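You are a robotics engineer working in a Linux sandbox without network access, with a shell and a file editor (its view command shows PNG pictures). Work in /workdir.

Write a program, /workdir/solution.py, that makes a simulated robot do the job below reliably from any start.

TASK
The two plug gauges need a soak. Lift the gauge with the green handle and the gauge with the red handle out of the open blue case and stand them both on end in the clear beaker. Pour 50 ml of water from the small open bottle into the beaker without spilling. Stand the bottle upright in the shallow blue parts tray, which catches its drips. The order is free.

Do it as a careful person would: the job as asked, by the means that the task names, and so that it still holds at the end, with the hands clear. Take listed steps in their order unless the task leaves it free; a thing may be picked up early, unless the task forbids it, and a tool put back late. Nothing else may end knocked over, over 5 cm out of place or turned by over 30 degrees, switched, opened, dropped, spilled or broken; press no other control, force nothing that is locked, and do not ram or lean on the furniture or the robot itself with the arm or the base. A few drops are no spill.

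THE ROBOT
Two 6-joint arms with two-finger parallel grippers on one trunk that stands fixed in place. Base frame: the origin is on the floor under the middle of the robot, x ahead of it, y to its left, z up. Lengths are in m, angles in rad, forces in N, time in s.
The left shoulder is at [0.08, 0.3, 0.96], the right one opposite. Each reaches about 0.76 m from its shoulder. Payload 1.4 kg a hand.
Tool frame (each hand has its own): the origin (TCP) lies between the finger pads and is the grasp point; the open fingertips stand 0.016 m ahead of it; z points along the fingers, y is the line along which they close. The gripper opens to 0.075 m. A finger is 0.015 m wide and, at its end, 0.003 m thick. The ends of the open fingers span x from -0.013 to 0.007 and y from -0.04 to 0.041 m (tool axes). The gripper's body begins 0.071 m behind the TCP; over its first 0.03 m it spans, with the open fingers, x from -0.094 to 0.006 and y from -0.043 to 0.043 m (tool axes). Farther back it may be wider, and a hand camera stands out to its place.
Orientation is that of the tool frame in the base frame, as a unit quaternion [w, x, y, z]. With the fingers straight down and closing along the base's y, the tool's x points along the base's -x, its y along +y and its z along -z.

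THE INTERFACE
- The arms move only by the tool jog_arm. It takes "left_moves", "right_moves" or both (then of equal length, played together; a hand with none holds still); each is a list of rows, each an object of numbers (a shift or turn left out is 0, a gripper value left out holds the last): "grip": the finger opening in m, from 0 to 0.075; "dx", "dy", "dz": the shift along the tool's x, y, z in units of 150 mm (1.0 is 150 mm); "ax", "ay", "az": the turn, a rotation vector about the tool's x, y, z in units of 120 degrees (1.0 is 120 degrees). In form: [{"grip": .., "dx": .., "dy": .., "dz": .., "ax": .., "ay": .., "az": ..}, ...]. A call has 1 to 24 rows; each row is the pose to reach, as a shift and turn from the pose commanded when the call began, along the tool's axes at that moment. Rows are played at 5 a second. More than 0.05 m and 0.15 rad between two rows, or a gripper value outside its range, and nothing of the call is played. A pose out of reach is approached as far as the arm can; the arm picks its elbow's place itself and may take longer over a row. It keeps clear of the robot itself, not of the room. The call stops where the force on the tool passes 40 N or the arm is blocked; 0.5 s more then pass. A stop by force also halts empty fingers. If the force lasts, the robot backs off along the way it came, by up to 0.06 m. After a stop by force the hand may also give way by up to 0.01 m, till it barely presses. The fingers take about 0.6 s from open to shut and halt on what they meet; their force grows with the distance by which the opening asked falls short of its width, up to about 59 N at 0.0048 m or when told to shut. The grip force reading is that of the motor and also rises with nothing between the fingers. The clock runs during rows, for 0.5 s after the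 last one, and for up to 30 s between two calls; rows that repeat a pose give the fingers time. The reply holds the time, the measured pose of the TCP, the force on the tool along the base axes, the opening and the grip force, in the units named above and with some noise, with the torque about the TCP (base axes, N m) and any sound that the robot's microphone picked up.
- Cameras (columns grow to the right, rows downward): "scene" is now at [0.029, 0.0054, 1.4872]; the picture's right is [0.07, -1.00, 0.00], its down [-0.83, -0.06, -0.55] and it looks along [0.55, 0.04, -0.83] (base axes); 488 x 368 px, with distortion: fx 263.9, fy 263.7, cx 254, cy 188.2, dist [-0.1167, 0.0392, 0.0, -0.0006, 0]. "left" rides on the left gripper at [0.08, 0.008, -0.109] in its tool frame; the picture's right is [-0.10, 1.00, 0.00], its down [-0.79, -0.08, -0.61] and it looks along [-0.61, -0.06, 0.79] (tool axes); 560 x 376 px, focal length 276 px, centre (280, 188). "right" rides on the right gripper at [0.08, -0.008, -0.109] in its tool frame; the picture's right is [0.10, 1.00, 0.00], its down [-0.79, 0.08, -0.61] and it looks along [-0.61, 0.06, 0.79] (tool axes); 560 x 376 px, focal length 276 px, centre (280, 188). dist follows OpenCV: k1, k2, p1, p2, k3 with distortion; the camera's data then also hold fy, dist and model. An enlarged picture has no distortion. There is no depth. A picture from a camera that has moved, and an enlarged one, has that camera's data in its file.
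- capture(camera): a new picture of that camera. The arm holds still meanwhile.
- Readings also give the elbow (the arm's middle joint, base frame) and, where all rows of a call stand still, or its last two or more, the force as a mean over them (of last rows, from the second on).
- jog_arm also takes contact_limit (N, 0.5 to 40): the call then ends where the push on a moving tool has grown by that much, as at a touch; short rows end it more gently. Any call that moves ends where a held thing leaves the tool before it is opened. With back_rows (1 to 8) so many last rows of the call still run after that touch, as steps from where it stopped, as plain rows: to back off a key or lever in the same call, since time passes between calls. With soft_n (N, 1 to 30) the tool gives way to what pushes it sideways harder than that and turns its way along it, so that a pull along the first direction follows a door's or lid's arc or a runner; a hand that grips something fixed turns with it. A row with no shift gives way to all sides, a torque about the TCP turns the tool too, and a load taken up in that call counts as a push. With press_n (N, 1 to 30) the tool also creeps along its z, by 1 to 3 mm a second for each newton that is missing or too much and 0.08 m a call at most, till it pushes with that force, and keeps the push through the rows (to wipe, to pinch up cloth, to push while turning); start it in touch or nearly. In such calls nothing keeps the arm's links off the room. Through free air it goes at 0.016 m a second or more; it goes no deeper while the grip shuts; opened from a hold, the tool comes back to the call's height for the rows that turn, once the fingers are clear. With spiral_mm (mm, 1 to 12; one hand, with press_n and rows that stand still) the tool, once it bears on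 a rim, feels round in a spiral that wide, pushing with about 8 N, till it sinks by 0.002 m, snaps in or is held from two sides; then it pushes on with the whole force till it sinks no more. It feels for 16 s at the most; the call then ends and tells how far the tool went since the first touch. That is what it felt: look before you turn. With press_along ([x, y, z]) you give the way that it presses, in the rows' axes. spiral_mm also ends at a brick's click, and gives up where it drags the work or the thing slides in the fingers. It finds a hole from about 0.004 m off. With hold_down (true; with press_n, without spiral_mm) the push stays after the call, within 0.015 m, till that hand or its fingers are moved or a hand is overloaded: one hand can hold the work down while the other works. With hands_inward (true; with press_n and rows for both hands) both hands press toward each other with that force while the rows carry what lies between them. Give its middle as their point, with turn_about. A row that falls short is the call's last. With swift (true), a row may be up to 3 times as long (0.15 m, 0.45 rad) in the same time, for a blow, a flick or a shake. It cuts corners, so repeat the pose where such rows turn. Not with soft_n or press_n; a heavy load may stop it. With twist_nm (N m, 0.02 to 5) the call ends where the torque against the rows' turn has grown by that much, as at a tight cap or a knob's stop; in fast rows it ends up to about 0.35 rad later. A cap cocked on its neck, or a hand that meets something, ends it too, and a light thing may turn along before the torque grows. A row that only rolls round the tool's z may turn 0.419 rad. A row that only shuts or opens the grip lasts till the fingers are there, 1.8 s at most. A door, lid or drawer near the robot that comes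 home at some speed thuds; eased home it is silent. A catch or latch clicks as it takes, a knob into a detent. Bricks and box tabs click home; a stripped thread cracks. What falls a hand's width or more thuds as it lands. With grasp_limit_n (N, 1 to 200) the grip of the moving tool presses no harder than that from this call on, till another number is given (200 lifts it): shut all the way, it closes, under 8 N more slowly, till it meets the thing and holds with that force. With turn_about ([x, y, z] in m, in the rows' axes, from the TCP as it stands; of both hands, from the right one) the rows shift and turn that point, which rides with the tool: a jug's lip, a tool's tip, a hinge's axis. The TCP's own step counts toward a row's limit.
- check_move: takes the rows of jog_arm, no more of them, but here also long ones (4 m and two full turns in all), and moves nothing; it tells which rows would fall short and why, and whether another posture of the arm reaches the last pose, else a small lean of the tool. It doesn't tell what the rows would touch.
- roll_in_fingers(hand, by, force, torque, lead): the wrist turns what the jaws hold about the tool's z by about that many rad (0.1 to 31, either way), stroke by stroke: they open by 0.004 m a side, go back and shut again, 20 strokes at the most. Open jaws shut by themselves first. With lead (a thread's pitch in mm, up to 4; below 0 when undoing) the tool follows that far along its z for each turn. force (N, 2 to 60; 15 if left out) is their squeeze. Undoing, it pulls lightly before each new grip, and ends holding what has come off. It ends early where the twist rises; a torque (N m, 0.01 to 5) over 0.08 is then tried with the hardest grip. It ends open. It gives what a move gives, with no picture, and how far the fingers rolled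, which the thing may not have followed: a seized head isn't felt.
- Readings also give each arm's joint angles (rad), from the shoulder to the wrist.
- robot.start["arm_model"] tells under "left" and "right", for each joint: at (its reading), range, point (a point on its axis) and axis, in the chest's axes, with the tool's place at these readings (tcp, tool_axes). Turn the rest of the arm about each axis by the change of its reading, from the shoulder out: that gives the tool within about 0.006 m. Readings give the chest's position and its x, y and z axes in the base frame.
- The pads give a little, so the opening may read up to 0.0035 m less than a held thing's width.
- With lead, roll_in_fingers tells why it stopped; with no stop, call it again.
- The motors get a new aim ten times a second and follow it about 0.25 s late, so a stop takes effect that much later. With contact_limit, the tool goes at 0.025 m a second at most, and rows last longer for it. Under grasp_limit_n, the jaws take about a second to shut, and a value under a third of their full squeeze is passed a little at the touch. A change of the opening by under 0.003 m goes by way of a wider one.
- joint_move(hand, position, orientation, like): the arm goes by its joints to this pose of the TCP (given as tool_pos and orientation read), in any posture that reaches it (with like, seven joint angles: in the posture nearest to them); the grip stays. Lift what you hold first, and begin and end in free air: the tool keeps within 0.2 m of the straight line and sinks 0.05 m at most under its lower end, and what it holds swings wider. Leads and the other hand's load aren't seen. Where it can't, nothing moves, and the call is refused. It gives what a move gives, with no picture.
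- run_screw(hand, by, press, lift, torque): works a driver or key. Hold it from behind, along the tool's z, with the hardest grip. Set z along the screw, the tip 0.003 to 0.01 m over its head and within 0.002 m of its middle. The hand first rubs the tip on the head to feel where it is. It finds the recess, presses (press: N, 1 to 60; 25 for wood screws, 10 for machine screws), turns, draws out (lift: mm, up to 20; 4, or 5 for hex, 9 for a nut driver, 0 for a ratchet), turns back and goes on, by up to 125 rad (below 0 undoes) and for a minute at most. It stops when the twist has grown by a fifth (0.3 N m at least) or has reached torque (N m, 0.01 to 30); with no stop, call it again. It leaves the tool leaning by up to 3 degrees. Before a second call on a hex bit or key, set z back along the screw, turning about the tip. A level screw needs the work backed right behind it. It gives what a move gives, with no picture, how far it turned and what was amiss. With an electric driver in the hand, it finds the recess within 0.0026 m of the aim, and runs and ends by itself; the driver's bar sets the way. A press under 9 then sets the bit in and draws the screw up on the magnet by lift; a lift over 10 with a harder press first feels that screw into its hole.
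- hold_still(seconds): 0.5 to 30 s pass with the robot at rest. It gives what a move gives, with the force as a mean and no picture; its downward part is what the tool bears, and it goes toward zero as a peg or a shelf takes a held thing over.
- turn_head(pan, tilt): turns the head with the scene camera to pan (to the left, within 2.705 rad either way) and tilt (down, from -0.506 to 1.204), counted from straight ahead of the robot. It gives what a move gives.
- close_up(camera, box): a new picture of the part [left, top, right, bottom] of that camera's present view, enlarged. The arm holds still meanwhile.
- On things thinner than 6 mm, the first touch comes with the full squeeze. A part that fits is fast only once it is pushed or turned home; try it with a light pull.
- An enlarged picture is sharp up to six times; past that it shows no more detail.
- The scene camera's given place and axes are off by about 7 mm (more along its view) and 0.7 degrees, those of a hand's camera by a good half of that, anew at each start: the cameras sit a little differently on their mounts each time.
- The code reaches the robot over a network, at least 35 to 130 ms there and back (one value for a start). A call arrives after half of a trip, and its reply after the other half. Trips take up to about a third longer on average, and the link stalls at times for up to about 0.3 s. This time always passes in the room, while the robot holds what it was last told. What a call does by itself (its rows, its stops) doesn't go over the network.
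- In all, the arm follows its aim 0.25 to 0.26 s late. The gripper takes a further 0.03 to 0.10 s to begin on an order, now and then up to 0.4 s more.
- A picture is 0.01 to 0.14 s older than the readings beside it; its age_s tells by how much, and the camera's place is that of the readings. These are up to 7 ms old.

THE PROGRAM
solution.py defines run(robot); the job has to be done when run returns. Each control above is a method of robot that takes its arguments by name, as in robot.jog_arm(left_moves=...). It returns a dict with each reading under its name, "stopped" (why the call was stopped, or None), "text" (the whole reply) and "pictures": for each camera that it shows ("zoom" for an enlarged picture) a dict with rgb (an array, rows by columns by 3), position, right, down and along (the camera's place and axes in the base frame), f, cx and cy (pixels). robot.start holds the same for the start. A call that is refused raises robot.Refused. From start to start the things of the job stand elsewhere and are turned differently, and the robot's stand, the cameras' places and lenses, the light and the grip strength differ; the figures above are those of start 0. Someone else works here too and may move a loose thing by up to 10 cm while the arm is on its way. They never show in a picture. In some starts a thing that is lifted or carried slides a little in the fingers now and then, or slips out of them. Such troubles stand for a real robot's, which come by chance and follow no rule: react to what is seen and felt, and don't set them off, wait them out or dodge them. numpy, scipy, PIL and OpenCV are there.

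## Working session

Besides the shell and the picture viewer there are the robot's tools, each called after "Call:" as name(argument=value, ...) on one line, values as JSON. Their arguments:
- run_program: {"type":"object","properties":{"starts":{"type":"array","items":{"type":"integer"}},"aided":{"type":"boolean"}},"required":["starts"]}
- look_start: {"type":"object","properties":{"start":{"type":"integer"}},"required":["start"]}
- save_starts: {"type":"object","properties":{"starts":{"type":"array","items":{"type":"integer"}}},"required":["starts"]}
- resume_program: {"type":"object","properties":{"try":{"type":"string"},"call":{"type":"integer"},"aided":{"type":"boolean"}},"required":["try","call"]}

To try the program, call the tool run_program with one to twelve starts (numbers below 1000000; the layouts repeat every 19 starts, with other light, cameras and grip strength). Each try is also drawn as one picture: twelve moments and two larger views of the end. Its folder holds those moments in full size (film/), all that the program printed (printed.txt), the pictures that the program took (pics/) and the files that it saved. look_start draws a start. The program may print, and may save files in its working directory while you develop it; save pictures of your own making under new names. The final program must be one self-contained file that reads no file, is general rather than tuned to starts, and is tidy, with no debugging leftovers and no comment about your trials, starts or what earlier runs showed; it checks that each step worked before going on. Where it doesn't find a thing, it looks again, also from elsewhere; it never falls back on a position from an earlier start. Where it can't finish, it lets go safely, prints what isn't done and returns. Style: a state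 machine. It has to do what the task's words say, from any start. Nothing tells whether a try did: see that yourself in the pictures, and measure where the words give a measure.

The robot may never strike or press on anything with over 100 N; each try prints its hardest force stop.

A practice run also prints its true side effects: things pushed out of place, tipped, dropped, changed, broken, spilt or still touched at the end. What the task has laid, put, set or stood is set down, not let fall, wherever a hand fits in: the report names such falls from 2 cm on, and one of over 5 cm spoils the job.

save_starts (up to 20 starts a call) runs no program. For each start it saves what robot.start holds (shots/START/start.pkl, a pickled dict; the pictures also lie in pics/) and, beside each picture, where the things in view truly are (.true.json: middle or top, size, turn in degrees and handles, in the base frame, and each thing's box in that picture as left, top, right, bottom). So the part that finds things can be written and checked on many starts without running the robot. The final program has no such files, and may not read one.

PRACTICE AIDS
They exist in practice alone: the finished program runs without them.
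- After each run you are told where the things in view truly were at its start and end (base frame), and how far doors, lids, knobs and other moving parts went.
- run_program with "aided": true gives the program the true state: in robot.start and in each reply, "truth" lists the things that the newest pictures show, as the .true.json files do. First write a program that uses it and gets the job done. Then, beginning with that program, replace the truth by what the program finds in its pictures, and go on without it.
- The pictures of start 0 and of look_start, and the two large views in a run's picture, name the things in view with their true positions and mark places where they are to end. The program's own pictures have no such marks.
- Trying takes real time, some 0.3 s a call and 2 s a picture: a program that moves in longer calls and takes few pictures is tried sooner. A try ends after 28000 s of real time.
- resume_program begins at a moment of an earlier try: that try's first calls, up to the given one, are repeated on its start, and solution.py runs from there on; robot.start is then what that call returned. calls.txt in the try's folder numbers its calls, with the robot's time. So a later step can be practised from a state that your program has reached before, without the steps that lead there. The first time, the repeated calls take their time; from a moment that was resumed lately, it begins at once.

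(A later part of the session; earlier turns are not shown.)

```bash
cd /workdir; cat src/p4_plan.py
```

```text
# ------------------------------------------------------------------------------------------------------------- plans

BOTTLE = np.concatenate([circle(radius, z, 12) for radius, z in
                         [(BOTTLE_RADIUS, z) for z in np.linspace(0, 0.1, 9)] + [(0.019, 0.112), (0.014, 0.123), (0.012, 0.14)]])
GAUGE = np.array([(x, y, z) for x in np.linspace(0, GAUGE_LENGTH, 11) - HANDLE_LENGTH / 2
                  for y, z, _ in circle(HANDLE_RADIUS if x < HANDLE_LENGTH / 2 else STEEL_RADIUS, 0, 6)])
CARRY_Z, HOVER, GRIP_HEIGHT = BENCH_Z + 0.125, 0.035, 0.083
BOTTLE_GAP, SEARCH_GAP, PICK_GAP, RELEASE_GAP = 0.047, 0.045, 0.029, 0.019
LEAST_BOTTLE_GAP, LEAST_GAP = 0.043, 0.008  # below these the fingers are off the bottle's body, and empty
DROPS = (0.009, 0.013, 0.016, 0.019)  # heights over the floor at which a gauge may be let go, if the fingers need room


class Layout:
    """Where the things stand on the bench; None for one that is not there."""

    def __init__(self):
        self.case = self.tray = self.bottle = self.beaker = None

    def obstacles(self, *without):
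        found = Obstacles()
        if "bench" not in without:
            found.add_box(standing((1.3, 0), z=BENCH_Z - 0.1), (2, 3, 0.2))
        edge = max([CONTROLS_Y] + [pose.p[1] + 0.08 for pose in vars(self).values() if pose is not None])
        found.add_box(standing((1.3, edge + 0.5)), (2, 1, 0.22))
        if self.case is not None:
            found.add_box(composed(self.case, CASE_LID), LID_SIZE)
            for middle, size in CASE_WALLS:
                found.add_box(composed(self.case, Pose(np.array(middle), np.eye(3))), size)
        if self.tray is not None and "tray" not in without:
            found.add_box(shifted(self.tray, TRAY_SIZE[2] / 2 * UP), TRAY_SIZE)
        if self.bottle is not None and "bottle" not in without:
            found.add_cylinder(self.bottle.p, BOTTLE_RADIUS, BOTTLE_HEIGHT)
        if self.beaker is not None and "beaker" not in without:
            found.add_cylinder(self.beaker.p, BEAKER_RADIUS + 0.002, BEAKER_HEIGHT)
        return found

    def marks(self):
        """For each thing, points round a part that shows it well, and by how many pixels it may shift unheeded."""
        parts = {"case": (corners(CASE_SIZE, CASE_BOX), 3), "tray": (TRAY, 2), "beaker": (circle(0.032), 0),
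                 "bottle": (np.r_[circle(0.028, 0.045), circle(0.028, 0.095)], 2)}
        return {name: (placed(parts[name][0], pose), parts[name][1]) for name, pose in vars(self).items() if pose is not None}

    def bottle_in_tray(self):
        room = np.array(TRAY_SIZE[:2]) / 2 - BOTTLE_RADIUS
        return self.bottle is not None and (np.abs(relative(self.bottle.p, self.tray)[:2]) < room).all()

    def support_z(self, point):
        """The height of what a thing at this place lies on."""
        for thing, size, floor in ((self.case, CASE_SIZE, CASE_FLOOR), (self.tray, TRAY_SIZE, TRAY_FLOOR)):
            if thing is not None and (np.abs(relative(point, thing)[:2]) < np.array(size[:2]) / 2).all():
                return BENCH_Z + floor
        return BENCH_Z


def least_room(obstacles, body, *poses):
    return obstacles.clearance(np.concatenate([placed(body, pose) for pose in poses]))


def best_reachable(arm, options, worth=0.01):
    """The best plan of options (score, poses, plan), where ample reach is `worth` so much; None if none is in reach."""
    best, best_score = None, -math.inf
    for score, poses, plan in sorted(options, key=lambda option: -option[0]):
        if score <= best_score:
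            break
        ease = arm.ease(*poses)
        if ease > 0.05 and score - worth * (1 - ease) > best_score:
            best, best_score = plan, score - worth * (1 - ease)
    return best


def sight_room(eye, target, points):
    """How far a body stays from a line of sight; negative if it is in the way."""
    across = (points - eye) @ turn_between(UP, target - eye)[:, :2]
    return -cv2.pointPolygonTest(cv2.convexHull(1000 * across.astype(np.float32)), (0, 0), True) / 1000


def plan_bottle_grip(arm, layout):
    """Poses to see the bottle from above, to see it from close by, and to grip it."""
    obstacles, body, options = layout.obstacles("bottle"), gripper_points(WIDE_OPEN), []
    for pitch, swing in itertools.product((20, 24, 28, 33, 38), range(-70, 71, 10)):
        heading = arm.bearing(layout.bottle.p) + swing
        R, back = pointing(heading, pitch), -level(heading)
        grip = Pose(layout.bottle.p + GRIP_HEIGHT * UP - 0.002 * R[:, 2], R)
        near = shifted(grip, 0.06 * back + 0.012 * UP)
        high = Pose(grip.p + 0.11 * back + 0.12 * UP, pointing(heading, pitch + 22))
        room = least_room(obstacles, body, near, shifted(grip, 0.03 * back), grip)
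        if room > 0.004:
            score = min(room, 0.022) - 1e-4 * abs(swing) - 9e-4 * pitch
            options.append((score, (high, near, grip, shifted(grip, 0.14 * UP)), (high, near, grip)))
    return best_reachable(arm, options)


def upright_axes(axis, heading):
    """Tool axes along a heading in which a direction of the tool frame points up."""
    R = pointing(heading, 30)
    return turn_between(R @ axis, UP) @ R


def bottle_at(held, foot, heading):
    R = upright_axes(held.R[:, 2], heading)
    return Pose(foot - R @ held.p, R)


def plan_bottle_stand(arm, layout, held, place, eye):
    """The heading to set the bottle down with, so that the hand hides little of the place."""
    obstacles, body, options = layout.obstacles(), gripper_points(WIDE_OPEN), []
    for heading in arm.bearing(place) + np.arange(-70, 71, 10):
        down = bottle_at(held, place, heading)
        high, away = shifted(down, (CARRY_Z - place[2]) * UP), shifted(down, 0.02 * UP - 0.055 * level(heading))
        room = least_room(obstacles, body, down, away)
        if room > 0.002:
            score = min(room, 0.02) + 0.1 * min(sight_room(eye, place, placed(body, high)), 0.06) - 2e-5 * abs(heading + 20)
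            options.append((score, (high, down, away), heading))
    return best_reachable(arm, options)


class PourPath:
    """Tool poses that tip the bottle toward a heading while its lip comes over the beaker."""

    TILTS = np.array([0, 20, 40, 55, 70, 80, 90, 105])
    BACKS = np.array([0.09, 0.066, 0.04, 0.02, 0.006, 0.006, 0.006, 0.006])

    def __init__(self, held, beaker, toward, skew):
        self.held, self.beaker, self.toward, self.skew = held, beaker, toward, skew
        self.body = np.r_[gripper_points(BOTTLE_GAP), placed(BOTTLE, held)]
        self.lifts = []
        for tilt in self.TILTS:
            points = placed(self.body, self.at(tilt, 0)) - beaker.p
            over = np.hypot(*points[:, :2].T) < BEAKER_RADIUS + (0.014 if tilt > 55 else 0.028)
            clear = BEAKER_HEIGHT - points[over, 2].min(initial=1) + (0.012 if tilt > 55 else 0.025)
            self.lifts.append(max(clear, (CARRY_Z - BENCH_Z + BOTTLE_HEIGHT - BEAKER_HEIGHT) * (1 - tilt / 90)))

    def at(self, tilt, lift=None):
        lift = np.interp(tilt, self.TILTS, self.lifts) if lift is None else lift
        upright, way = upright_axes(self.held.R[:, 2], self.toward + self.skew), level(self.toward)
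        lip = placed(BOTTLE_HEIGHT * UP, self.held) + MOUTH_RADIUS * way @ upright
        R = turn_about(level(self.toward + 90), tilt) @ upright
        return Pose(self.beaker.p + (BEAKER_HEIGHT + lift) * UP - np.interp(tilt, self.TILTS, self.BACKS) * way - R @ lip, R)

    def holding(self, held):
        return PourPath(held, self.beaker, self.toward, self.skew)

    def stream_room(self):
        """How far the fingers stay from the falling water."""
        pose = self.at(90)
        lip = placed(BOTTLE_HEIGHT * UP, composed(pose, self.held)) - MOUTH_RADIUS * UP
        points = placed(gripper_points(BOTTLE_GAP), pose)
        below = points[points[:, 2] < lip[2] + 0.002]
        return min((sight_room(top, top - UP, below) for top in (lip, lip + 0.02 * level(self.toward)) if len(below)), default=1)

    def between(self, first, last):
        return [self.at(tilt) for tilt in np.linspace(first, last, 2 + int(abs(last - first) / 4))[1:]]


def plan_pour(arm, layout, held, eye):
    """A way to pour that keeps clear of things and lets the head camera see the beaker's foot."""
    obstacles, options = layout.obstacles("beaker"), []
    for toward, skew in itertools.product(range(-150, -69, 5), (30, 38, 45, 53, 60, 70)):
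        path = PourPath(held, layout.beaker, toward, skew)
        poses = [path.at(tilt) for tilt in (0, 20, 40, 55, 80, 97)]
        room, q = least_room(obstacles, path.body, *poses), arm.kinematics.solve(path.at(90))
        if room > 0.01 and q is not None:
            parts = arm.limbs(q) + [placed(path.body, pose) for pose in poses[-2:]]
            sight = min(sight_room(eye, layout.beaker.p + 0.025 * level(0), part) for part in parts)
            score = min(room, 0.03) + 2 * min(sight, 0.015) + 3 * min(path.stream_room(), 0.02)
            options.append((score - 0.3 * np.interp(90, path.TILTS, path.lifts), poses, path))
    return best_reachable(arm, options, 0.025)


# How a lying gauge is gripped: at which place along it, and with which arguments of `over_gauge`.
Style = namedtuple("Style", "place slant lean side")
# The way in: the height from which the hand has its last look, and the gap with which it then goes down.
Pick = namedtuple("Pick", "style hover gap")


def over_gauge(heading, slant, lean, side):
    """Tool axes for a lying gauge: the fingers slant toward its steel end, and side 1 has the camera at that end."""
    along = level(heading)
    R = pointing(heading, 90 - slant) @ turn_about(UP, 180 * (side > 0))
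    return turn_about(along, lean) @ R


def gauge_grip(layout, gauge, style):
    """The pose in which the fingertips rest on the support beside a lying gauge."""
    place, slant, lean, side = style
    R = over_gauge(heading_of(gauge.R[:, 0]), slant, lean, side)
    point = placed([place, 0, 0], gauge)
    return Pose(standing(point, z=layout.support_z(point)).p - R @ [FINGER[0, 1], 0, FINGER[0, 0]], R)


def end_styles(slant):
    return [Style(0.0025 - HANDLE_LENGTH / 2, slant, lean, 1) for lean in (0, -8, 8, -15, 15)]


MIDDLE_STYLES = [Style(*s) for s in itertools.product((0.005, 0.02, -0.012), (0, -12, 12), (0, -8, 8, -16, 16, -24, 24), (1, -1))]


def plan_pick(arm, layout, gauge, styles, neighbour=None, least=0.004):
    """The best way to a lying gauge that leaves the fingers `least` room from the things and the gauge beside it."""
    obstacles, options = layout.obstacles("bench"), []
    if neighbour is not None:
        obstacles.add_box(Pose(placed(GAUGE.mean(axis=0), neighbour), neighbour.R), np.ptp(GAUGE, axis=0))
    bodies = {gap: gripper_points(gap, 9) for gap in (PICK_GAP, 0.023, 0.019, SEARCH_GAP)}
    open_body = bodies.pop(SEARCH_GAP)
    for style in styles:
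        grip = gauge_grip(layout, gauge, style)
        hover = HOVER + 0.018 * (least_room(obstacles, open_body, shifted(grip, HOVER * UP)) < 0.006)
        above = least_room(obstacles, open_body, shifted(grip, hover * UP))
        for gap, body in bodies.items():
            room = min(above, least_room(obstacles, body, grip, shifted(grip, 0.02 * UP)))
            score = 0.7 * min(room, gap / 2 - HANDLE_RADIUS) + 0.3 * min(room, 0.012) + 4 * min(room, 0.001)
            score -= 2e-4 * abs(style.lean) + 7e-5 * abs(style.slant) + 0.1 * (hover - min(style.place, 0))
            if room > least:
                options.append((score, (shifted(grip, hover * UP), grip), Pick(style, hover, gap)))
            if room > 0.008:
                break
    return best_reachable(arm, options)


def plan_turning_places(arm, layout, view, slant):
    """Poses on plain, free bench in which a gauge can be gripped by the end of its handle, best first."""
    shade = view.shade(1.0)
    rough = np.hypot(*np.gradient(shade))
    light = np.median(view.sample(shade, circle(0.06) + layout.beaker.p))
    obstacles, places = layout.obstacles("bench"), []
    for x, y in itertools.product(np.arange(0.38, 0.57, 0.02), np.arange(-0.48, 0.0, 0.03)):
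        patch = np.concatenate([circle(radius, BENCH_Z, 24) for radius in (0.01, 0.025, 0.04, 0.055)]) + [x, y, 0]
        if view.shows(patch).all() and np.sort(view.sample(rough, patch))[-4] < 0.07 and view.sample(shade, patch).min() > light - 0.7:
            if obstacles.clearance(patch + 0.01 * UP) > 0.02:
                places += [(math.hypot(x - 0.44, y + 0.28) + 1e-3 * abs(heading - 100), standing((x, y), heading, BENCH_Z + 0.007))
                           for heading in (80, 100, 120)]
    for _, gauge in sorted(places, key=lambda place: place[0]):
        if plan_pick(arm, layout, gauge, end_styles(slant)[:1]):
            yield gauge


def plan_gauge_lay(arm, layout, view, held, next_slant):
    """The tool pose that lays the held gauge on the best turning place within reach."""
    slant, side = math.degrees(math.asin(held.R[2, 0])), held.R[0, 0]
    for place in plan_turning_places(arm, layout, view, next_slant):
        options = []
        for lean in (0, -8, 8):
            R = over_gauge(heading_of(place.R[:, 0]), slant, lean, side)
            down = Pose(place.p - R @ held.p, R)
            options.append((-abs(lean), (shifted(down, HOVER * UP), down), down))
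        down = best_reachable(arm, options)
        if down is not None:
            return down
    return None


def plan_above(arm, layout, pose):
    """A reachable pose higher up from which the arm can go straight to a pose."""
    obstacles, body, options = layout.obstacles(), gripper_points(SEARCH_GAP), []
    for lift, tip in itertools.product((0.1, 0.07, 0.04), (0, 10, 20, 30)):
        high = Pose(pose.p + lift * UP, turn_about(level(arm.bearing(pose.p) - 90), tip) @ pose.R)
        if least_room(obstacles, body, high) > 0.015:
            options.append((lift - 0.002 * tip, (high, pose), high))
    return best_reachable(arm, options) or pose


def room_in_beaker(points):
    """The least distance from the wall, for sets of points that are meant to be in or over the beaker."""
    inside = BEAKER_BORE - np.hypot(points[..., 0], points[..., 1])
    return np.maximum(inside, 0.8 * (points[..., 2] - BEAKER_HEIGHT)).min(axis=-1)


def room_from_gauge(gauge, points):
    x, y, z = np.moveaxis(relative(points, gauge), -1, 0)
    across = np.hypot(y, z) - np.where(x < HANDLE_LENGTH / 2, HANDLE_RADIUS, STEEL_RADIUS)
    return depth_out(np.stack([across, -HANDLE_LENGTH / 2 - x], axis=-1)).min(axis=-1)


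def foot_at(held, place, R):
    """The tool pose that brings the held gauge's steel end to a place."""
    return Pose(place - R @ placed(GAUGE_FOOT, held), R)


def plan_watch(arm, layout, eye, tried):
    """A pose, away from those tried, from which a free hand sees the beaker's mouth and does not hide it from the head."""
    mouth, obstacles, body, options = layout.beaker.p + BEAKER_HEIGHT * UP, layout.obstacles(), gripper_points(WIDE_OPEN), []
    for swing, pitch, steeper in itertools.product(range(40, 81, 8), (18, 24, 31), (16, 24, 32)):
        heading = heading_of(mouth - eye) - swing
        camera, R = mouth - 0.37 * pointing(heading, pitch)[:, 2], pointing(heading, pitch + steeper)
        pose = Pose(camera - R @ HAND_CAMERA, R)
        q = arm.kinematics.solve(pose)
        if q is not None and least_room(obstacles, body, pose) > 0.04:
            sights = [sight_room(eye, mouth + 0.04 * UP, part) for part in (*arm.limbs(q), placed(body, pose))]
            sights.append(0.03 + sight_room(camera, mouth, placed(BOTTLE, layout.bottle)))
            score = min(*sights, 0.055) + 1e-3 * min(swing, 66) + 5e-4 * pitch + 4e-4 * steeper
            options.append((score - 0.012 * sum(np.linalg.norm(pose.p - place) < 0.035 for place in tried), [pose], pose))
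    return best_reachable(arm, options)


# Tool poses with the gauge over the beaker, with its steel inside, and on the rest of its way down.
Stand = namedtuple("Stand", "score high middle way_down")


def plan_gauge_stand(arm, layout, held, standing_gauges, eye, reserve):
    """How to lower the held gauge upright into the beaker, in the head's sight and with reach in reserve.

    The first gauge goes to the far side, which leaves room for the second.
    """
    beaker, obstacles, body, options = layout.beaker.p, layout.obstacles("beaker"), gripper_points(RELEASE_GAP), []
    inner = np.r_[body[(body[:, 2] > -0.04) & (body[:, 0] > -0.012)], placed(GAUGE, held)] - placed(GAUGE_FOOT, held)
    spots = np.array(list(itertools.product(np.arange(-0.014, 0.021, 0.002), np.arange(-0.015, 0.016, 0.003), DROPS)))
    bearing, palm = arm.bearing(beaker), body[(body[:, 2] < -0.045) & (body[:, 0] < 0.01)]
    for swing, lean in itertools.product((0, 12, 25, 40), (0, 3, -3, -6, -10)):
        heading = max(bearing - 10, heading_of(beaker - eye) + 30) + swing
        R, flatter, half_flatter = (turn_about(level(heading + 90), lean - less) @ upright_axes(-held.R[:, 0], heading)
                                    for less in (0, 12, 5))
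        feet = spots @ turn_about(UP, heading).T + BEAKER_FLOOR * UP
        points = feet[:, None] + np.r_[inner @ R.T, circle(STEEL_RADIUS, -0.008, 6)]
        room = np.min([room_in_beaker(points), *(room_from_gauge(other, beaker + points) for other in standing_gauges)], axis=0)
        scores = np.interp(room, (-0.03, 0.004, 0.0075, 0.03), (-0.06, 0.008, 0.0115, 0.014))
        scores -= np.interp(spots[:, 2], DROPS, (0, 0.001, 0.003, 0.0065)) + np.interp(abs(lean), (0, 3, 10), (0, 0.0015, 0.009))
        scores -= 0 if standing_gauges else 0.5 * np.hypot(spots[:, 0] - 0.016, spots[:, 1])
        best = np.argmax(scores)
        spot = beaker + feet[best]
        down = foot_at(held, spot, R)
        around = least_room(obstacles, body, down)
        if room[best] < 0.001 or around < 0.004:
            continue
        way_down = [shifted(down, height * UP) for height in (0.024, 0.012, 0)]
        for cost, over, within in ((0, R, R), (0.0002, flatter, R), (0.0005, flatter, half_flatter)):
            high, middle = (foot_at(held, standing(spot, z=BENCH_Z + BEAKER_HEIGHT + height).p, axes)
                            for height, axes in ((0.028, over), (-0.022, within)))
            sight = sight_room(eye, placed(GAUGE_JOINT, composed(middle, held)), placed(palm, middle))
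            score = scores[best] + 0.4 * min(around, 0.016) - 2e-5 * abs(swing - 12) - cost
            score += np.interp(sight, (-0.01, 0, 0.006), (-0.012, -0.0015, 0))
            score += 0.0015 * (abs(heading - heading_of(arm.goal.R[:, 2])) < 5)
            reached = [shifted(pose, reserve * level(bearing)) for pose in (way_down[0], middle, high)]
            options.append((score, reached, Stand(score, high, middle, way_down)))
    return best_reachable(arm, options, 0.003)


def plan_slant(arm, layout, standing_gauges, eye):
    """The slant of the fingers to a gauge with which it is best stood in the beaker."""
    def score(slant):
        gauge = standing((0, 0), z=BENCH_Z + 0.007)
        held = seen_from(gauge_grip(Layout(), gauge, end_styles(slant)[0]), gauge)
        plan = plan_gauge_stand(arm, layout, held, standing_gauges, eye, 0.012)
        return -1 if plan is None else plan.score
    return max((22, 26, 30, 34), key=score)
```

```bash
cd /workdir; cat src/dev.py; cat tools/lg.sh; W=170 tools/lg.sh 026_start30 | tail -90
```

```text
# ---- development only
import pickle, time, traceback, functools
np.set_printoptions(precision=4,suppress=True,linewidth=200)
SHOTS=[]; TR={}; LOG=open('log.txt','w'); JOB=[None]
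mm=lambda v:np.round(np.array(v,float)*1000,1)
def note(*a): print(f'[{len(SHOTS)} {JOB[0].link.readings["t"]:.0f}s]',*a,file=LOG,flush=True)
_call=Link.call
def call(self,name,**k):
    r=_call(self,name,**k)
    for t in r.get('truth',[]): TR[t['name']]=t
    if name in('capture','close_up'):
        pic=dict(list(r['pictures'].values())[0]); pic['rgb']=cv2.imencode('.png',pic['rgb'][...,::-1])[1].tobytes()
        j=JOB[0]; arm={'left':j.left,'right':j.right}.get(k['camera'])
        SHOTS.append(dict(tag=STATE[0],cam=k['camera'],zoom=name=='close_up',pic=pic,truth={t['name']:t for t in r.get('truth',[])},read={a:b for a,b in self.readings.items() if a not in('pictures','truth','text','arm_model')},
            rerr=tuple(j.right.error),misfit=arm and arm.camera.misfit.copy(),error=arm and tuple(arm.error),hb=j.held_bottle and tuple(j.held_bottle),hg=j.held_gauge and tuple(j.held_gauge),ml=j.ml,colour=j.colour,lay={a:b and tuple(b) for a,b in vars(j.layout).items()}))
    elif 'sound' in r['text'].lower() and name!='x':
        note('SOUND',[l for l in r['text'].split('\n') if 'sound' in l.lower()])
    return r
Link.call=call
STATE=['']
def wrap(owner,name,after):
    f=getattr(owner,name) if owner else globals()[name]
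    @functools.wraps(f)
    def g(*a,**k):
        r=f(*a,**k)
        try:
            t=after(r,*a,**k)
            if t is not None: note(name,t)
        except Exception as e: note(name,'note failed',repr(e))
        return r
    setattr(owner,name,g) if owner else globals().__setitem__(name,g)
def state(name):
    f=getattr(Job,name)
    def g(self):
        STATE[0]=name; note('==',name,self.task)
        try: return f(self)
        except Setback as e: note('SETBACK',e); raise
    setattr(Job,name,g)
for n in 'get_ready survey recover finish grip_bottle tip_bottle pour right_bottle stand_bottle put_bottle_back post_watch carry_gauge aim_gauge grip_anew seek_gauge grip_gauge lay_gauge stand_gauge'.split(): state(n)
def hp(R): return f"{heading_of(R[:,2]):.0f}/{-math.degrees(math.asin(R[2,2])):.0f}"
def tc(n): return np.array(TR[n]['centre']) if n in TR else np.full(3,np.nan)
def scene_off(): return np.r_[(JOB[0].layout.beaker.p-axis())[:2],0]
def axis(): return tc('sample beaker')-0.002*level(TR['sample beaker']['yaw']+180) if 'sample beaker' in TR else np.full(3,np.nan)
def tr(n): t=TR.get(n); return t and f"true tilt {t['tilt']} z {t['foot_top_z']} at {mm(tc(n)-axis())[:2]}"
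wrap(None,'fit_fingertips',lambda r,v,gap,tool:f'{r and mm(relative(r.p,tool))}')
wrap(None,'fit_rim',lambda r,*a:f'{r.pose.p[:2]} {r.share:.2f}' if r.share<0.6 else None)
wrap(None,'fit_standing_bottle',lambda r,*a:f'{r.pose.p[:2]} {r.share:.2f}' if r.share<0.55 else None)
wrap(None,'fit_near_bottle',lambda r,v,g,w:f'{r and mm(placed(.07*UP,r)-placed(.07*UP,g))} {r and r.R[:,2]}')
wrap(None,'fit_held_bottle',lambda r,v,g,sl:f'{mm((placed(.07*UP,r.pose)-placed(.07*UP,g))@JOB[0].left.pose.R)} {angle_between(r.pose.R[:,2],g.R[:,2]):.1f}deg {r.share:.2f} est-true {mm(placed(.07*UP,r.pose)-tc("small water bottle")-scene_off())} tilt {angle_between(r.pose.R[:,2],UP):.1f} {tr("small water bottle")}')
wrap(None,'fit_near_foot',lambda r,v,g:f'{r.share:.2f} el {90-angle_between(v.pose.p-g.p,g.R[:,2]):.0f}')
wrap(None,'fit_near_rim',lambda r,v,g:f'{r.share:.2f} el {90-angle_between(v.pose.p-placed(RIM[2]*UP,r.pose),r.pose.R[:,2]):.0f} rim off {mm(placed(RIM[2]*UP,r.pose)-placed(RIM[2]*UP,g))}')
wrap(None,'plan_watch',lambda r,*a:r and hp(r.R))
SH=[]
wrap(None,'spot_held_gauge',lambda r,*a:SH.append(round(r.share,2)))
wrap(None,'cross_sights',lambda r,*a:f'shares {SH[-2:]} discord {mm(r[2])} lean {np.degrees(r[1][:2]).round(1)}')
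wrap(Job,'sight_gauge',lambda r,j,w:f'{hp(j.right.pose.R)} by {mm(r)} error {mm(j.right.error.p)} {np.degrees(turn_vector(j.right.error.R)).round(1)} est-true {held_err(j.right)}')
wrap(Arm,'creep',lambda r,a,*p:f'off {mm(a.pose.p-p[-1].p)} lag {mm(a.pose.p-a.goal.p)} elbow {a.q[2]:.2f}')
def held_err(a):
    j=JOB[0]
    if a is j.right and j.held_gauge: return mm(placed([.013,0,0],composed(a.pose,j.held_gauge))-tc(j.colour+" plug gauge")-scene_off())
wrap(Arm,'learn_error',lambda r,a,*x:None if a.side=='right' else f'{mm(a.error.p)} {np.degrees(turn_vector(a.error.R)).round(1)} scene off {mm(scene_off())}')
wrap(None,'fit_foot_ring',lambda r,v,g:f'{mm(r.pose.p-JOB[0].layout.beaker.p)[:2]} {r.share:.2f} ml before {JOB[0].ml:.1f}'+(f' tilt {angle_between(composed(JOB[0].left.pose,JOB[0].held_bottle).R[:,2],UP):.1f}' if JOB[0].held_bottle else ''))
wrap(None,'plan_pour',lambda r,*a:r and f'{r.toward} {r.skew} {mm(r.lifts)} stream {mm(r.stream_room())}')
wrap(None,'plan_bottle_grip',lambda r,*a:r and hp(r[2].R))
def stand_note(r,a,lay,h,st,*x):
    if STATE[0]=='seek_gauge': return
    if r is None: return 'None'
    d=r.way_down[-1]; P=placed(np.r_[gripper_points(.019)[gripper_points(.019)[:,2]>-.06],placed(GAUGE,h)],d)
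    return f'{hp(d.R)} {hp(r.middle.R)[-3:]} {hp(r.high.R)[-3:]} score {mm(r.score)} room {mm(room_in_beaker(P-lay.beaker.p))} {[float(mm(room_from_gauge(o,P))) for o in st]} foot {mm((placed(GAUGE_FOOT,composed(d,h))-lay.beaker.p)@turn_about(UP,heading_of(d.R[:,2])))} lean {angle_between(d.R@h.R[:,0],-UP):.0f}'
wrap(None,'plan_gauge_stand',stand_note)
wrap(None,'plan_slant',lambda r,*a:r)
wrap(None,'plan_pick',lambda r,*a:r and STATE[0]=='grip_gauge' and f'{tuple(r.style)} {r[1:]}' or None)
wrap(None,'likeness',lambda r,*a:f'{r:.2f}' if r<0.75 else None)
wrap(None,'fit_lying_gauge',lambda r,v,c,g:f'{r.pose.p[:2]} {r.share:.2f} est-true {mm(r.pose.p-tc(c+" plug gauge"))}')
wrap(None,'fit_near_gauge',lambda r,v,c,g,w:f'{r and mm(r.p-g.p)} {r and round(heading_of(r.R[:,0]),1)}')
wrap(None,'fit_held_gauge',lambda r,v,c,g:f'{mm((r.pose.p-g.p)@g.R)} {angle_between(r.pose.R[:,0],g.R[:,0]):.1f}deg {r.share:.2f} end {mm(relative(placed([-.027,0,0],r.pose),JOB[0].right.pose))} slant {math.degrees(math.asin(r.pose.R[:,0]@JOB[0].right.pose.R[:,2])):.0f} est-true {mm(placed([.013,0,0],r.pose)-tc(c+" plug gauge")-scene_off())} lean {angle_between(r.pose.R[:,0],-UP):.0f} {tr(c+" plug gauge")}')
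wrap(None,'find_standing_gauge',lambda r,v,c,b,f:r and f'{c} foot {mm(placed(GAUGE_FOOT,r)-b.p)} top {mm(placed([-.027,0,0],r)-b.p)} lean {angle_between(r.R[:,0],-UP):.0f} est-true {mm(placed([.013,0,0],r)-tc(c+" plug gauge")-scene_off())} {tr(c+" plug gauge")}')
ZS=[]
_play=Arm.play
def play(self,*a,**k):
    _play(self,*a,**k); ZS.append(self.pose.p[2])
Arm.play=play
_ltt=Arm.lower_till_touch
def ltt(self,*a,**k):
    ZS[:]=[self.pose.p[2]]; lag=self.pose.p[2]-self.goal.p[2]; r=_ltt(self,*a,**k)
    note('lower_till_touch',f'{r} at {self.pose.p} lag {mm(lag)} pressing {mm(self.pose.p-self.goal.p)} steps {mm(-np.diff(ZS))}'); return r
Arm.lower_till_touch=ltt
wrap(Arm,'set_gap',lambda r,a,*x,**k:f'{a.side} {a.gap} short {mm(a.pose.p-a.goal.p)} beaker {axis()[:2]}')
wrap(Arm,'squeeze',lambda r,a,*x,**k:f'{a.side} {a.gap} short {mm(a.pose.p-a.goal.p)}')
wrap(Job,'inspect_beaker',lambda r,j:f'ml {j.ml:.1f} '+' '.join(f'{n} {p and p.p[:2].round(3)}' for n,p in vars(j.layout).items()))
def run(robot):
    j=JOB[0]=Job(robot)
    for t in robot.start.get('truth',[]): TR[t['name']]=t
    try:
        DEV(j); j.run()
    except Exception: traceback.print_exc(file=LOG); print('CRASH'); 
    finally: pickle.dump(SHOTS,open('shots.pkl','wb')); LOG.flush()
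def DEV(j): pass
#!/bin/bash
# short log of runs
for d in "$@"; do for r in /workdir/runs/$d; do echo "#### $r"; grep -v "fit_rim\|fit_foot_ring\|fit_standing_bottle\|fit_held_bottle\|== survey\|fit_fingertips\|== right_b\|== pour\|== tip_b" $r/log.txt | sed 's/ stand the//; s/ gauge$//; s/case \[.*//' | cut -c1-${W:-175}; done; done
[67 156s] plan_slant 34
[67 156s] == grip_gauge red
[67 156s] plan_pick (0.02, 0, 0, -1) (np.float64(0.035), 0.029)
[69 170s] fit_near_gauge [0.4 2.4 1.2] -90.5
[69 172s] set_gap right 0.0294 short [ 0.6  0.4 -0.7] beaker [ 0.5315 -0.0119]
[69 177s] lower_till_touch True at [ 0.4929 -0.1521  0.9017] lag -6.2 pressing [0.2 0.2 2.2] steps [2.  0.9 0.4 0.3]
[69 179s] squeeze right 0.014 short [2.2 0.4 1.9]
[70 180s] fit_held_gauge [0.9 0.  1. ] 0.4deg 0.71 end [43.1 -0.8  9. ] slant 0 est-true [ 0.6 -1.2  2. ] lean 90 true tilt 27 z [0.916, 0.936] at [ -39.5 -139.1]
[70 180s] == lay_gauge red
[71 189s] fit_held_gauge [-1.9  0.  -1.7] 0.1deg 0.75 end [45.   0.9  9. ] slant 0 est-true [ 0.8 -3.6  2.7] lean 91 true tilt 21 z [1.005, 1.024] at [ -89.5 -306.1]
[72 198s] lower_till_touch True at [ 0.4417 -0.3136  0.8961] lag -2.2 pressing [-0.1  0.4  6.1] steps [3.3 1.9 3.9 2.7 0.2 0.3 0.4]
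[72 200s] set_gap right 0.0287 short [-4.4  0.7  4.5] beaker [ 0.5315 -0.0119]
[72 202s] == grip_gauge red
[72 202s] plan_pick (-0.0245, 34, 0, 1) (np.float64(0.035), 0.029)
[73 210s] fit_near_gauge [-1.2 -3.6  3.9] 80.4
[73 212s] set_gap right 0.0289 short [-0.3  0.8  0.8] beaker [ 0.5315 -0.0119]
[73 220s] lower_till_touch True at [ 0.4314 -0.3642  0.8952] lag -0.1 pressing [0.5 1.3 9.2] steps [4.1 1.5 3.2 2.3 0.1 0.3 0.2]
[73 222s] squeeze right 0.0133 short [0.9 0.9 9.2]
[74 223s] fit_held_gauge [-0.3 -0.  -0.6] 0.6deg 0.89 end [-1.4 -0.3  8.6] slant 34 est-true [-1.6 -4.4  2.8] lean 90 true tilt 31 z [0.909, 0.929] at [ -91.5 -309.1]
[74 223s] == post_watch red
[74 223s] plan_watch -66/56
[78 229s] fit_near_rim 0.53 el 25 rim off [ 0.3 -2.1 -0.3]
[78 229s] learn_error [8.1 2.6 6.1] [ 0.  -0.1  0. ] scene off [-0.5  2.7  0. ]
[81 229s] == carry_gauge red
[81 229s] plan_gauge_stand 40/34 /34 /34 score 17.0 room 6.6 [] foot [16.  -0.1 12. ] lean 0
[81 238s] == aim_gauge red
[82 238s] fit_held_gauge [-2.3 -0.   1. ] 0.5deg 0.80 end [-3.3  0.9  7.3] slant 34 est-true [-4.6  0.9 11.9] lean 0 true tilt 90 z [0.995, 1.075] at [16.5 10.9]
[85 238s] cross_sights shares [np.float64(0.51), np.float64(0.96)] discord 0.2 lean [-1.1  1.1]
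[85 238s] sight_gauge 41/34 by 14.6 error [  7.6  -2.4 -13.2] [1.4 1.4 0. ] est-true [ 1.9 -0.4 -1.3]
[85 238s] plan_gauge_stand 40/34 /34 /34 score 18.2 room 6.3 [] foot [16.  -0.2 12. ] lean 0
[85 243s] creep off [-1.1 -0.2  1.4] lag [-1.2 -0.6 -6.4] elbow 1.00
[86 243s] fit_held_gauge [ 0.3 -0.   0.2] 0.1deg 0.80 end [-3.1  1.1  7.5] slant 34 est-true [ 2.1 -0.2 -2. ] lean 1 true tilt 90 z [1.005, 1.086] at [8.5 9.9]
[89 243s] cross_sights shares [np.float64(0.58), np.float64(0.94)] discord 0.2 lean [-1.  -0.4]
[89 243s] sight_gauge 40/35 by 0.5 error [  8.4  -2.3 -13.1] [ 1.4  1.8 -0. ] est-true [ 2.7 -0.1 -1.9]
[89 243s] plan_gauge_stand 40/34 /34 /34 score 18.2 room 6.3 [] foot [16.  -0.2 12. ] lean 0
[89 243s] == stand_gauge red
[89 248s] creep off [ 1.2 -0.9 -0.4] lag [-0.2 -1.  -9.3] elbow 1.27
[92 248s] cross_sights shares [np.float64(0.68), np.float64(0.96)] discord 0.0 lean [-1.2 -1.4]
[92 248s] sight_gauge 40/36 by 2.3 error [  6.7  -1.2 -14.4] [ 0.9  2.  -0. ] est-true [ 1.5 -0.6 -1.9]
[92 254s] creep off [ 0.2 -1.   0.7] lag [-2.  -1.6 -5.2] elbow 1.52
[92 255s] set_gap right 0.0185 short [-2.  -1.5 -5.2] beaker [ 0.5305 -0.0119]
[96 270s] find_standing_gauge red foot [11.   8.7  4. ] top [-25.6   3.4  75. ] lean 28 est-true [-7.8  6.1  2.5] true tilt 132 z [0.882, 0.952] at [ 0.5 -0.1]
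[96 270s] inspect_beaker ml 48.3 
[96 270s] == seek_gauge green
[98 270s] fit_lying_gauge [ 0.5432 -0.1375] 0.99 est-true [ 2.2 12.5 -0. ]
[98 270s] plan_slant 34
[98 270s] == grip_gauge green
[98 270s] plan_pick (0.02, 0, 8, -1) (np.float64(0.035), 0.029)
[100 287s] fit_near_gauge [1.1 2.5 0.9] -90.3
[100 289s] set_gap right 0.0304 short [ 1.5 -0.2 -0.7] beaker [ 0.5305 -0.0119]
[100 293s] lower_till_touch True at [ 0.5422 -0.1522  0.9047] lag -6.3 pressing [ 0.2 -0.2  2.3] steps [ 0.3 -0.1  0.1]
[100 294s] squeeze right 0.0136 short [1.5 0.  2.2]
[101 296s] fit_held_gauge [-0.5  0.   0.5] 0.0deg 0.71 end [44.5 -0.5  9.1] slant 0 est-true [-0.3 -1.4  4.3] lean 90 true tilt 29 z [0.909, 0.929] at [  12.5 -138.1]
[101 296s] == lay_gauge green
[102 305s] fit_held_gauge [-1.6  0.  -1. ] 0.6deg 0.76 end [46.2  0.8  9.1] slant 0 est-true [-1.  -4.   4.7] lean 92 true tilt 16 z [1.005, 1.023] at [ -82.5 -303.1]
[103 314s] lower_till_touch True at [ 0.4458 -0.3124  0.8978] lag -1.2 pressing [3.3 0.2 7.7] steps [3.6 3.8 1.9 2.1 0.2 0.3 0.2]
[103 315s] set_gap right 0.0286 short [3.1 1.1 5.4] beaker [ 0.5305 -0.0119]
[103 317s] == grip_gauge green
[103 317s] plan_pick (-0.0245, 34, 0, 1) (np.float64(0.035), 0.029)
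[104 326s] fit_near_gauge [-0.7 -2.3  3.1] 80.5
[104 328s] set_gap right 0.0285 short [2.3 0.9 4. ] beaker [ 0.5305 -0.0119]
[104 337s] lower_till_touch True at [ 0.4376 -0.3623  0.895 ] lag 3.7 pressing [ 2.2  1.2 12. ] steps [2.7 3.6 3.7 2.9 2.2 0.1 0.2 0.3]
[104 339s] squeeze right 0.0138 short [ 1.4  1.7 12.1]
[105 340s] fit_held_gauge [-1.7  0.  -0.5] 0.5deg 0.93 end [-2.5 -0.3  7.9] slant 34 est-true [-3.3 -4.7  3.2] lean 90 true tilt 31 z [0.91, 0.931] at [ -84.5 -308.1]
[105 340s] == post_watch green
[105 340s] plan_watch -66/56
[109 346s] fit_near_rim 0.60 el 25 rim off [-0.7  1.3  1.4]
[109 346s] learn_error [ 8.3 -0.4  3.1] [-0.2 -0.5  0. ] scene off [0.7 2.9 0. ]
[112 346s] == carry_gauge green
[112 346s] plan_gauge_stand 28/34 /34 /34 score 12.8 room 4.0 [4.4] foot [ 4. -9. 16.] lean 0
[112 356s] == aim_gauge green
[113 356s] fit_held_gauge [-1.1 -0.   1.1] 0.1deg 0.72 end [-3.4  0.8  7.3] slant 34 est-true [ 1.6 -0.3 -2.6] lean 1 true tilt 91 z [1.002, 1.083] at [-0.5 -4.1]
[116 356s] cross_sights shares [np.float64(0.71), np.float64(0.47)] discord 0.3 lean [ 3.2 -1.9]
[116 356s] sight_gauge 26/32 by 0.4 error [  4.6  -0.6 -13.4] [-0.4 -2.6  0.1] est-true [ 0.8  0.  -2.4]
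[116 356s] plan_gauge_stand 28/37 /37 /37 score 13.1 room 4.0 [4.8] foot [ 1.9 -9.  16. ] lean 3
[116 361s] creep off [ 0.6  0.5 -7.1] lag [-3.2  2.4 -5.1] elbow 0.87
[117 361s] fit_held_gauge [ 0.1 -0.  -0.2] 0.0deg 0.61 end [-3.4  0.6  7.3] slant 34 est-true [ 2.2 -1.8 -1.3] lean 4 true tilt 84 z [0.997, 1.078] at [ 5.5 -4.1]
[120 361s] cross_sights shares [np.float64(0.85), np.float64(0.43)] discord 1.1 lean [-6.3 -2.4]
[120 361s] sight_gauge 29/41 by 5.3 error [  2.9   1.8 -10.5] [-1.3  0.   0.1] est-true [-1.4 -0.1  1.4]
[120 361s] plan_gauge_stand 28/37 /37 /37 score 13.2 room 4.0 [4.8] foot [ 1.9 -9.  16. ] lean 3
[120 361s] == stand_gauge green
[120 368s] creep off [ 0.2 -0.5  0. ] lag [-3.3  1.1 -2.8] elbow 1.26
[123 368s] cross_sights shares [np.float64(0.56), np.float64(0.43)] discord 3.3 lean [-4.8 -0. ]
[123 368s] sight_gauge 30/38 by 1.7 error [  5.5  -0.6 -10.6] [ 0.3  1.2 -0.1] est-true [ 0.6 -1.   1.8]
[123 373s] creep off [-1.9 -0.9 -2.7] lag [-2.9 -0.8 -0.9] elbow 1.53
[123 375s] set_gap right 0.0186 short [-3.  -0.5 -1. ] beaker [ 0.5336 -0.0219]
[127 390s] find_standing_gauge red foot [11.   8.7  4. ] top [-25.8   0.   74.5] lean 28 est-true [-4.8 -5.6  2.3] true tilt 132 z [0.882, 0.952] at [-2.6  9.9]
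[127 390s] find_standing_gauge green foot [ 11.8 -25.4   4. ] top [23.8  9.9 74.8] lean 28 est-true [ 3.4  0.3 -1.6] true tilt 72 z [0.882, 0.961] at [14.4 -8.1]
[127 390s] inspect_beaker ml 48.3 
[127 390s] == finish look round
```

```bash
cd /workdir; for r in runs/02[3-6]_*; do echo "## $r"; grep "find_standing_gauge" $r/log.txt | tail -2 | cut -c1-200; done; cat tools/lib.py
```

```text
## runs/023_start4
## runs/024_start4
[82 306s] find_standing_gauge red foot [11.   8.7  4. ] top [11.   8.7 84. ] lean 0 est-true [ 0.4  0.3 -0. ] true tilt 90 z [0.884, 0.964] at [10.5  8.4]
[82 306s] find_standing_gauge green foot [-8.5 -5.3  4. ] top [-8.5 -5.3 84. ] lean 0 est-true [-1.   0.4 -0. ] true tilt 90 z [0.884, 0.964] at [-7.5 -5.6]
## runs/024_start7
[79 308s] find_standing_gauge red foot [11.   8.7  4. ] top [11.   8.7 84. ] lean 0 est-true [-2.   0.4 -0. ] true tilt 90 z [0.884, 0.964] at [13.   8.2]
[79 308s] find_standing_gauge green foot [-9.3 -3.6  4. ] top [-9.3 -3.6 84. ] lean 0 est-true [-1.3  1.1 -0. ] true tilt 90 z [0.884, 0.964] at [-8.  -4.8]
## runs/025_start13
[182 501s] find_standing_gauge red foot [ 8.3 11.3  4. ] top [ 8.3 11.3 84. ] lean 0 est-true [-0.  -0.7 -0. ] true tilt 90 z [0.884, 0.964] at [ 8.3 12. ]
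[195 531s] find_standing_gauge red foot [ 8.3 11.3  4. ] top [ 8.3 11.3 84. ] lean 0 est-true [-0.  -0.7 -0. ] true tilt 90 z [0.884, 0.964] at [ 8.3 12. ]
## runs/025_start2
[126 426s] find_standing_gauge red foot [11.   8.7  4. ] top [11.   8.7 84. ] lean 0 est-true [ 0.3  0.8 -0. ] true tilt 90 z [0.884, 0.964] at [10.6  7.9]
[126 426s] find_standing_gauge green foot [-2.7 -9.6  4. ] top [-2.7 -9.6 84. ] lean 0 est-true [-1.4 -0.5 -0. ] true tilt 90 z [0.884, 0.964] at [-1.4 -9.1]
## runs/025_start3
[129 413s] find_standing_gauge red foot [13.4  8.8  4. ] top [13.4  8.8 84. ] lean 0 est-true [ 3.2 -0.2 -0. ] true tilt 90 z [0.884, 0.964] at [10.2  9. ]
[129 413s] find_standing_gauge green foot [-2.3 -7.7  4. ] top [-2.3 -7.7 84. ] lean 0 est-true [ 1.5 -0.7 -0. ] true tilt 90 z [0.884, 0.964] at [-3.8 -7. ]
## runs/025_start7
[136 377s] find_standing_gauge red foot [ 9.7 10.1  4. ] top [ 9.7 10.1 84. ] lean 0 est-true [ 0.7 -0.2 -0. ] true tilt 90 z [0.884, 0.964] at [ 9.  10.2]
[142 387s] find_standing_gauge red foot [ 9.7 10.1  4. ] top [ 9.7 10.1 84. ] lean 0 est-true [ 0.7 -0.2 -0. ] true tilt 90 z [0.884, 0.964] at [ 9.  10.2]
## runs/026_start13
[132 419s] find_standing_gauge red foot [ 8.3 11.3  4. ] top [ 8.3 11.3 84. ] lean 0 est-true [-0.9 -0.7 -0. ] true tilt 90 z [0.884, 0.964] at [ 9.2 12. ]
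[132 419s] find_standing_gauge green foot [-10.3  -6.1   4. ] top [-10.3  -6.1  84. ] lean 0 est-true [-2.6 -1.1 -0. ] true tilt 90 z [0.884, 0.964] at [-7.8 -5. ]
## runs/026_start24
[129 418s] find_standing_gauge red foot [13.5 11.9  4. ] top [13.5 11.9 84. ] lean 0 est-true [ 1.3  2.9 -0. ] true tilt 90 z [0.884, 0.964] at [12.2  9. ]
[129 418s] find_standing_gauge green foot [-2.5 -3.1  4. ] top [-2.5 -3.1 84. ] lean 0 est-true [ 0.3 -0.1 -0. ] true tilt 90 z [0.884, 0.964] at [-2.8 -3. ]
## runs/026_start25
[143 446s] find_standing_gauge red foot [ 8.3 11.3  4. ] top [ 8.3 11.3 84. ] lean 0 est-true [ 0.6 -0.2 -0. ] true tilt 90 z [0.884, 0.964] at [ 7.7 11.4]
[143 446s] find_standing_gauge green foot [-6. -8.  4.] top [-6. -8. 84.] lean 0 est-true [ 1.2  1.6 -0. ] true tilt 90 z [0.884, 0.964] at [-7.3 -9.6]
## runs/026_start27
[187 634s] find_standing_gauge red foot [ 8.6 18.   4. ] top [ 8.6 18.  84. ] lean 0 est-true [ 5.   3.2 -0. ] true tilt 90 z [0.884, 0.964] at [ 3.7 14.9]
[187 634s] find_standing_gauge green foot [ 9.8 -1.8  4. ] top [ 9.8 -1.8 84. ] lean 0 est-true [ 5.2  1.3 -0. ] true tilt 90 z [0.884, 0.964] at [ 4.7 -3.1]
## runs/026_start30
[127 390s] find_standing_gauge red foot [11.   8.7  4. ] top [-25.8   0.   74.5] lean 28 est-true [-4.8 -5.6  2.3] true tilt 132 z [0.882, 0.952] at [-2.6  9.9]
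[127 390s] find_standing_gauge green foot [ 11.8 -25.4   4. ] top [23.8  9.9 74.8] lean 28 est-true [ 3.4  0.3 -1.6] true tilt 72 z [0.882, 0.961] at [14.4 -8.1]
## runs/026_start7
[226 701s] find_standing_gauge green foot [9.8 6.9 4. ] top [-25.6  -3.4  75. ] lean 27 est-true [-7.9  3.5  2.5] true tilt 129 z [0.881, 0.953] at [-0.  -1.8]
import sys,glob,pickle,json,os,time
def _load(*parts):
    src=''.join(open(f'/workdir/src/{p}.py').read() for p in parts)
    exec(compile(src,'parts','exec'),globals())
_load(*[os.path.basename(f)[:-3] for f in sorted(glob.glob('/workdir/src/p[0-9]_*.py'))])
np.set_printoptions(precision=4,suppress=True,linewidth=200)
def start_shot(k):
    s=pickle.load(open(f'/workdir/shots/{k}/start.pkl','rb'))
    t=json.load(open(glob.glob(f'/workdir/shots/{k}/pics/*scene*.true.json')[0]))
    return s,{x['name']:x for x in t['things']}
def shots(run):
    S=pickle.load(open(glob.glob(f'/workdir/runs/{run}/shots.pkl')[0],'rb')); T={}
    for s in S:
        T.update(s['truth']); s['all']=dict(T)
        if isinstance(s['pic']['rgb'],bytes): s['pic']['rgb']=cv2.imdecode(np.frombuffer(s['pic']['rgb'],np.uint8),1)[...,::-1]
    return S
def foot(T,n): return np.array([*T[n]['centre'][:2],0.88])
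def tool_of(s):
    r=s['read']; c=s['cam']; w,x,y,z=r[c+'_orientation']
    return Pose(np.array(r[c+'_tool_pos']),Rotation.from_quat([x,y,z,w]).as_matrix())
def draw(view,pts,col=(0,255,255),img=None,sc=1):
    if img is None: img=cv2.resize(np.clip(view.rgb[...,::-1],0,255).astype(np.uint8),None,fx=sc,fy=sc,interpolation=cv2.INTER_CUBIC).copy()
    for u,v in view.project(np.reshape(pts,(-1,3))):
        if abs(u)<5000 and abs(v)<5000: cv2.circle(img,(int(((u+.5)*sc-.5)*16),int(((v+.5)*sc-.5)*16)),12,col,-1,cv2.LINE_AA,4)
    return img
def mont(out,ims,cols,sc=1):
    ims=[cv2.resize(a,None,fx=sc,fy=sc,interpolation=cv2.INTER_AREA) for a in ims]
    H=max(a.shape[0] for a in ims);W=max(a.shape[1] for a in ims)
    M=np.zeros((-(-len(ims)//cols)*H,cols*W,3),np.uint8)
    for i,a in enumerate(ims): M[i//cols*H:i//cols*H+a.shape[0],i%cols*W:i%cols*W+a.shape[1]]=a if a.ndim==3 else a[...,None]
    cv2.imwrite(out,M)
def edges_of(view,image,outline,pose,reach,least):
    points,normals=np.hsplit(outline(view,pose),[3]); W=placed(points,pose); px=view.project(W)
    st=np.arange(-reach-3,reach+3.1,.25); s=px[:,None]+normals[:,None]*st[:,None]
    val=ndimage.map_coordinates(image,[s[...,1],s[...,0]],order=1,mode='nearest')
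    f=-14*ndimage.gaussian_filter1d(val,4,axis=1,order=1,mode='nearest'); f[:,abs(st)>reach]=0
    b=np.argmax(f*(1-.4*abs(st)/reach),1); ok=(f.max(1)>least)&view.shows(W,2)
    return W[ok],normals[ok],(px+normals*st[b][:,None])[ok]
def beaker_axis(T):
    b=T['sample beaker']; return foot(T,'sample beaker')-0.002*level(b['yaw']+180)
def pnp(view,T,init=None,use='KBTCG'):
    import copy
    r,g,b=cv2.split(np.log(cv2.GaussianBlur(view.rgb,(0,0),.6)+8)); tint=np.clip(np.minimum((g-r)/.12-.35,(b-g)/.05+2.5),0,1)
    C=foot(T,'red plug gauge')+[.028,0,0] if 'blue gauge case' not in T else foot(T,'blue gauge case')
    M=[]
    if 'K' in use: M+=[(-view.shade(),band_outline(FOOT_RING),standing(beaker_axis(T)),.1)]
    if 'B' in use: M+=[(view.paint('label'),label_outline,standing(foot(T,'small water bottle')),.3)]
    if 'T' in use and 'blue parts tray' in T: M+=[(tint,silhouette(TRAY),standing(foot(T,'blue parts tray'),T['blue parts tray']['yaw']),.3)]
    if 'C' in use: M+=[(view.paint('case'),silhouette(corners(CASE_SIZE,CASE_BOX)),standing(C),.3)]
    if 'G' in use: M+=[(view.paint(c),silhouette(HANDLE),Pose(np.array(T[c+' plug gauge']['centre'])+[0,.012,0],turn_about(UP,-90)),.3) for c in('red','green')]
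    M=[m for m in M if relative(m[2].p,view.pose)[2]>0.08]
    v=copy.copy(view); p0=view.pose; x=np.zeros(6) if init is None else np.r_[0,0,0,init]
    def setp(x): v.pose=Pose(p0.p+x[:3],turn(x[3:])@p0.R)
    for reach in (14,8,5,3,2):
        setp(x); E=[edges_of(v,im,o,p,reach,l) for im,o,p,l in M]; W,N,P=(np.concatenate(e) for e in zip(*E))
        def res(x): setp(x); return np.r_[((v.project(W)-P)*N).sum(1)/max(reach/4,.7),x[:3]/.02]
        x=least_squares(res,x,loss='cauchy',x_scale=.01).x
    r=res(x); return v,x,(abs(r)<2).sum(),np.concatenate([placed(o(v,p)[:,:3],p) for im,o,p,l in M])
class FakeRobot:
    Refused=RuntimeError
    def __init__(s,start): s.start=start
def fake(k):
    s,T=start_shot(k); link=Link(FakeRobot(s)); lay=Layout()
    if k==3: T['blue parts tray']['yaw']=T['blue parts tray']['yaw']
    lay.case=standing(foot(T,'red plug gauge')+[.028,0,0]); lay.beaker=standing(foot(T,'sample beaker')); lay.bottle=standing(foot(T,'small water bottle')); lay.tray=standing(foot(T,'blue parts tray'),T['blue parts tray']['yaw'])
    return s,T,Arm(link,'left'),Arm(link,'right'),lay
def hp(R): return f"{heading_of(R[:,2]):.0f}/{-math.degrees(math.asin(R[2,2])):.0f}"
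def hv(s):
    v=View(s['pic']); tool=tool_of(s); err=Pose(*s['error']); true=Pose(tool.p+err.p,err.R@tool.R)
    v.pose=composed(true,shifted(seen_from(tool,v.pose),s['misfit'])); return v,true
def lay_of(s):
    lay=Layout()
    for k,p in s['lay'].items(): setattr(lay,k,p and Pose(*p))
    return lay
```

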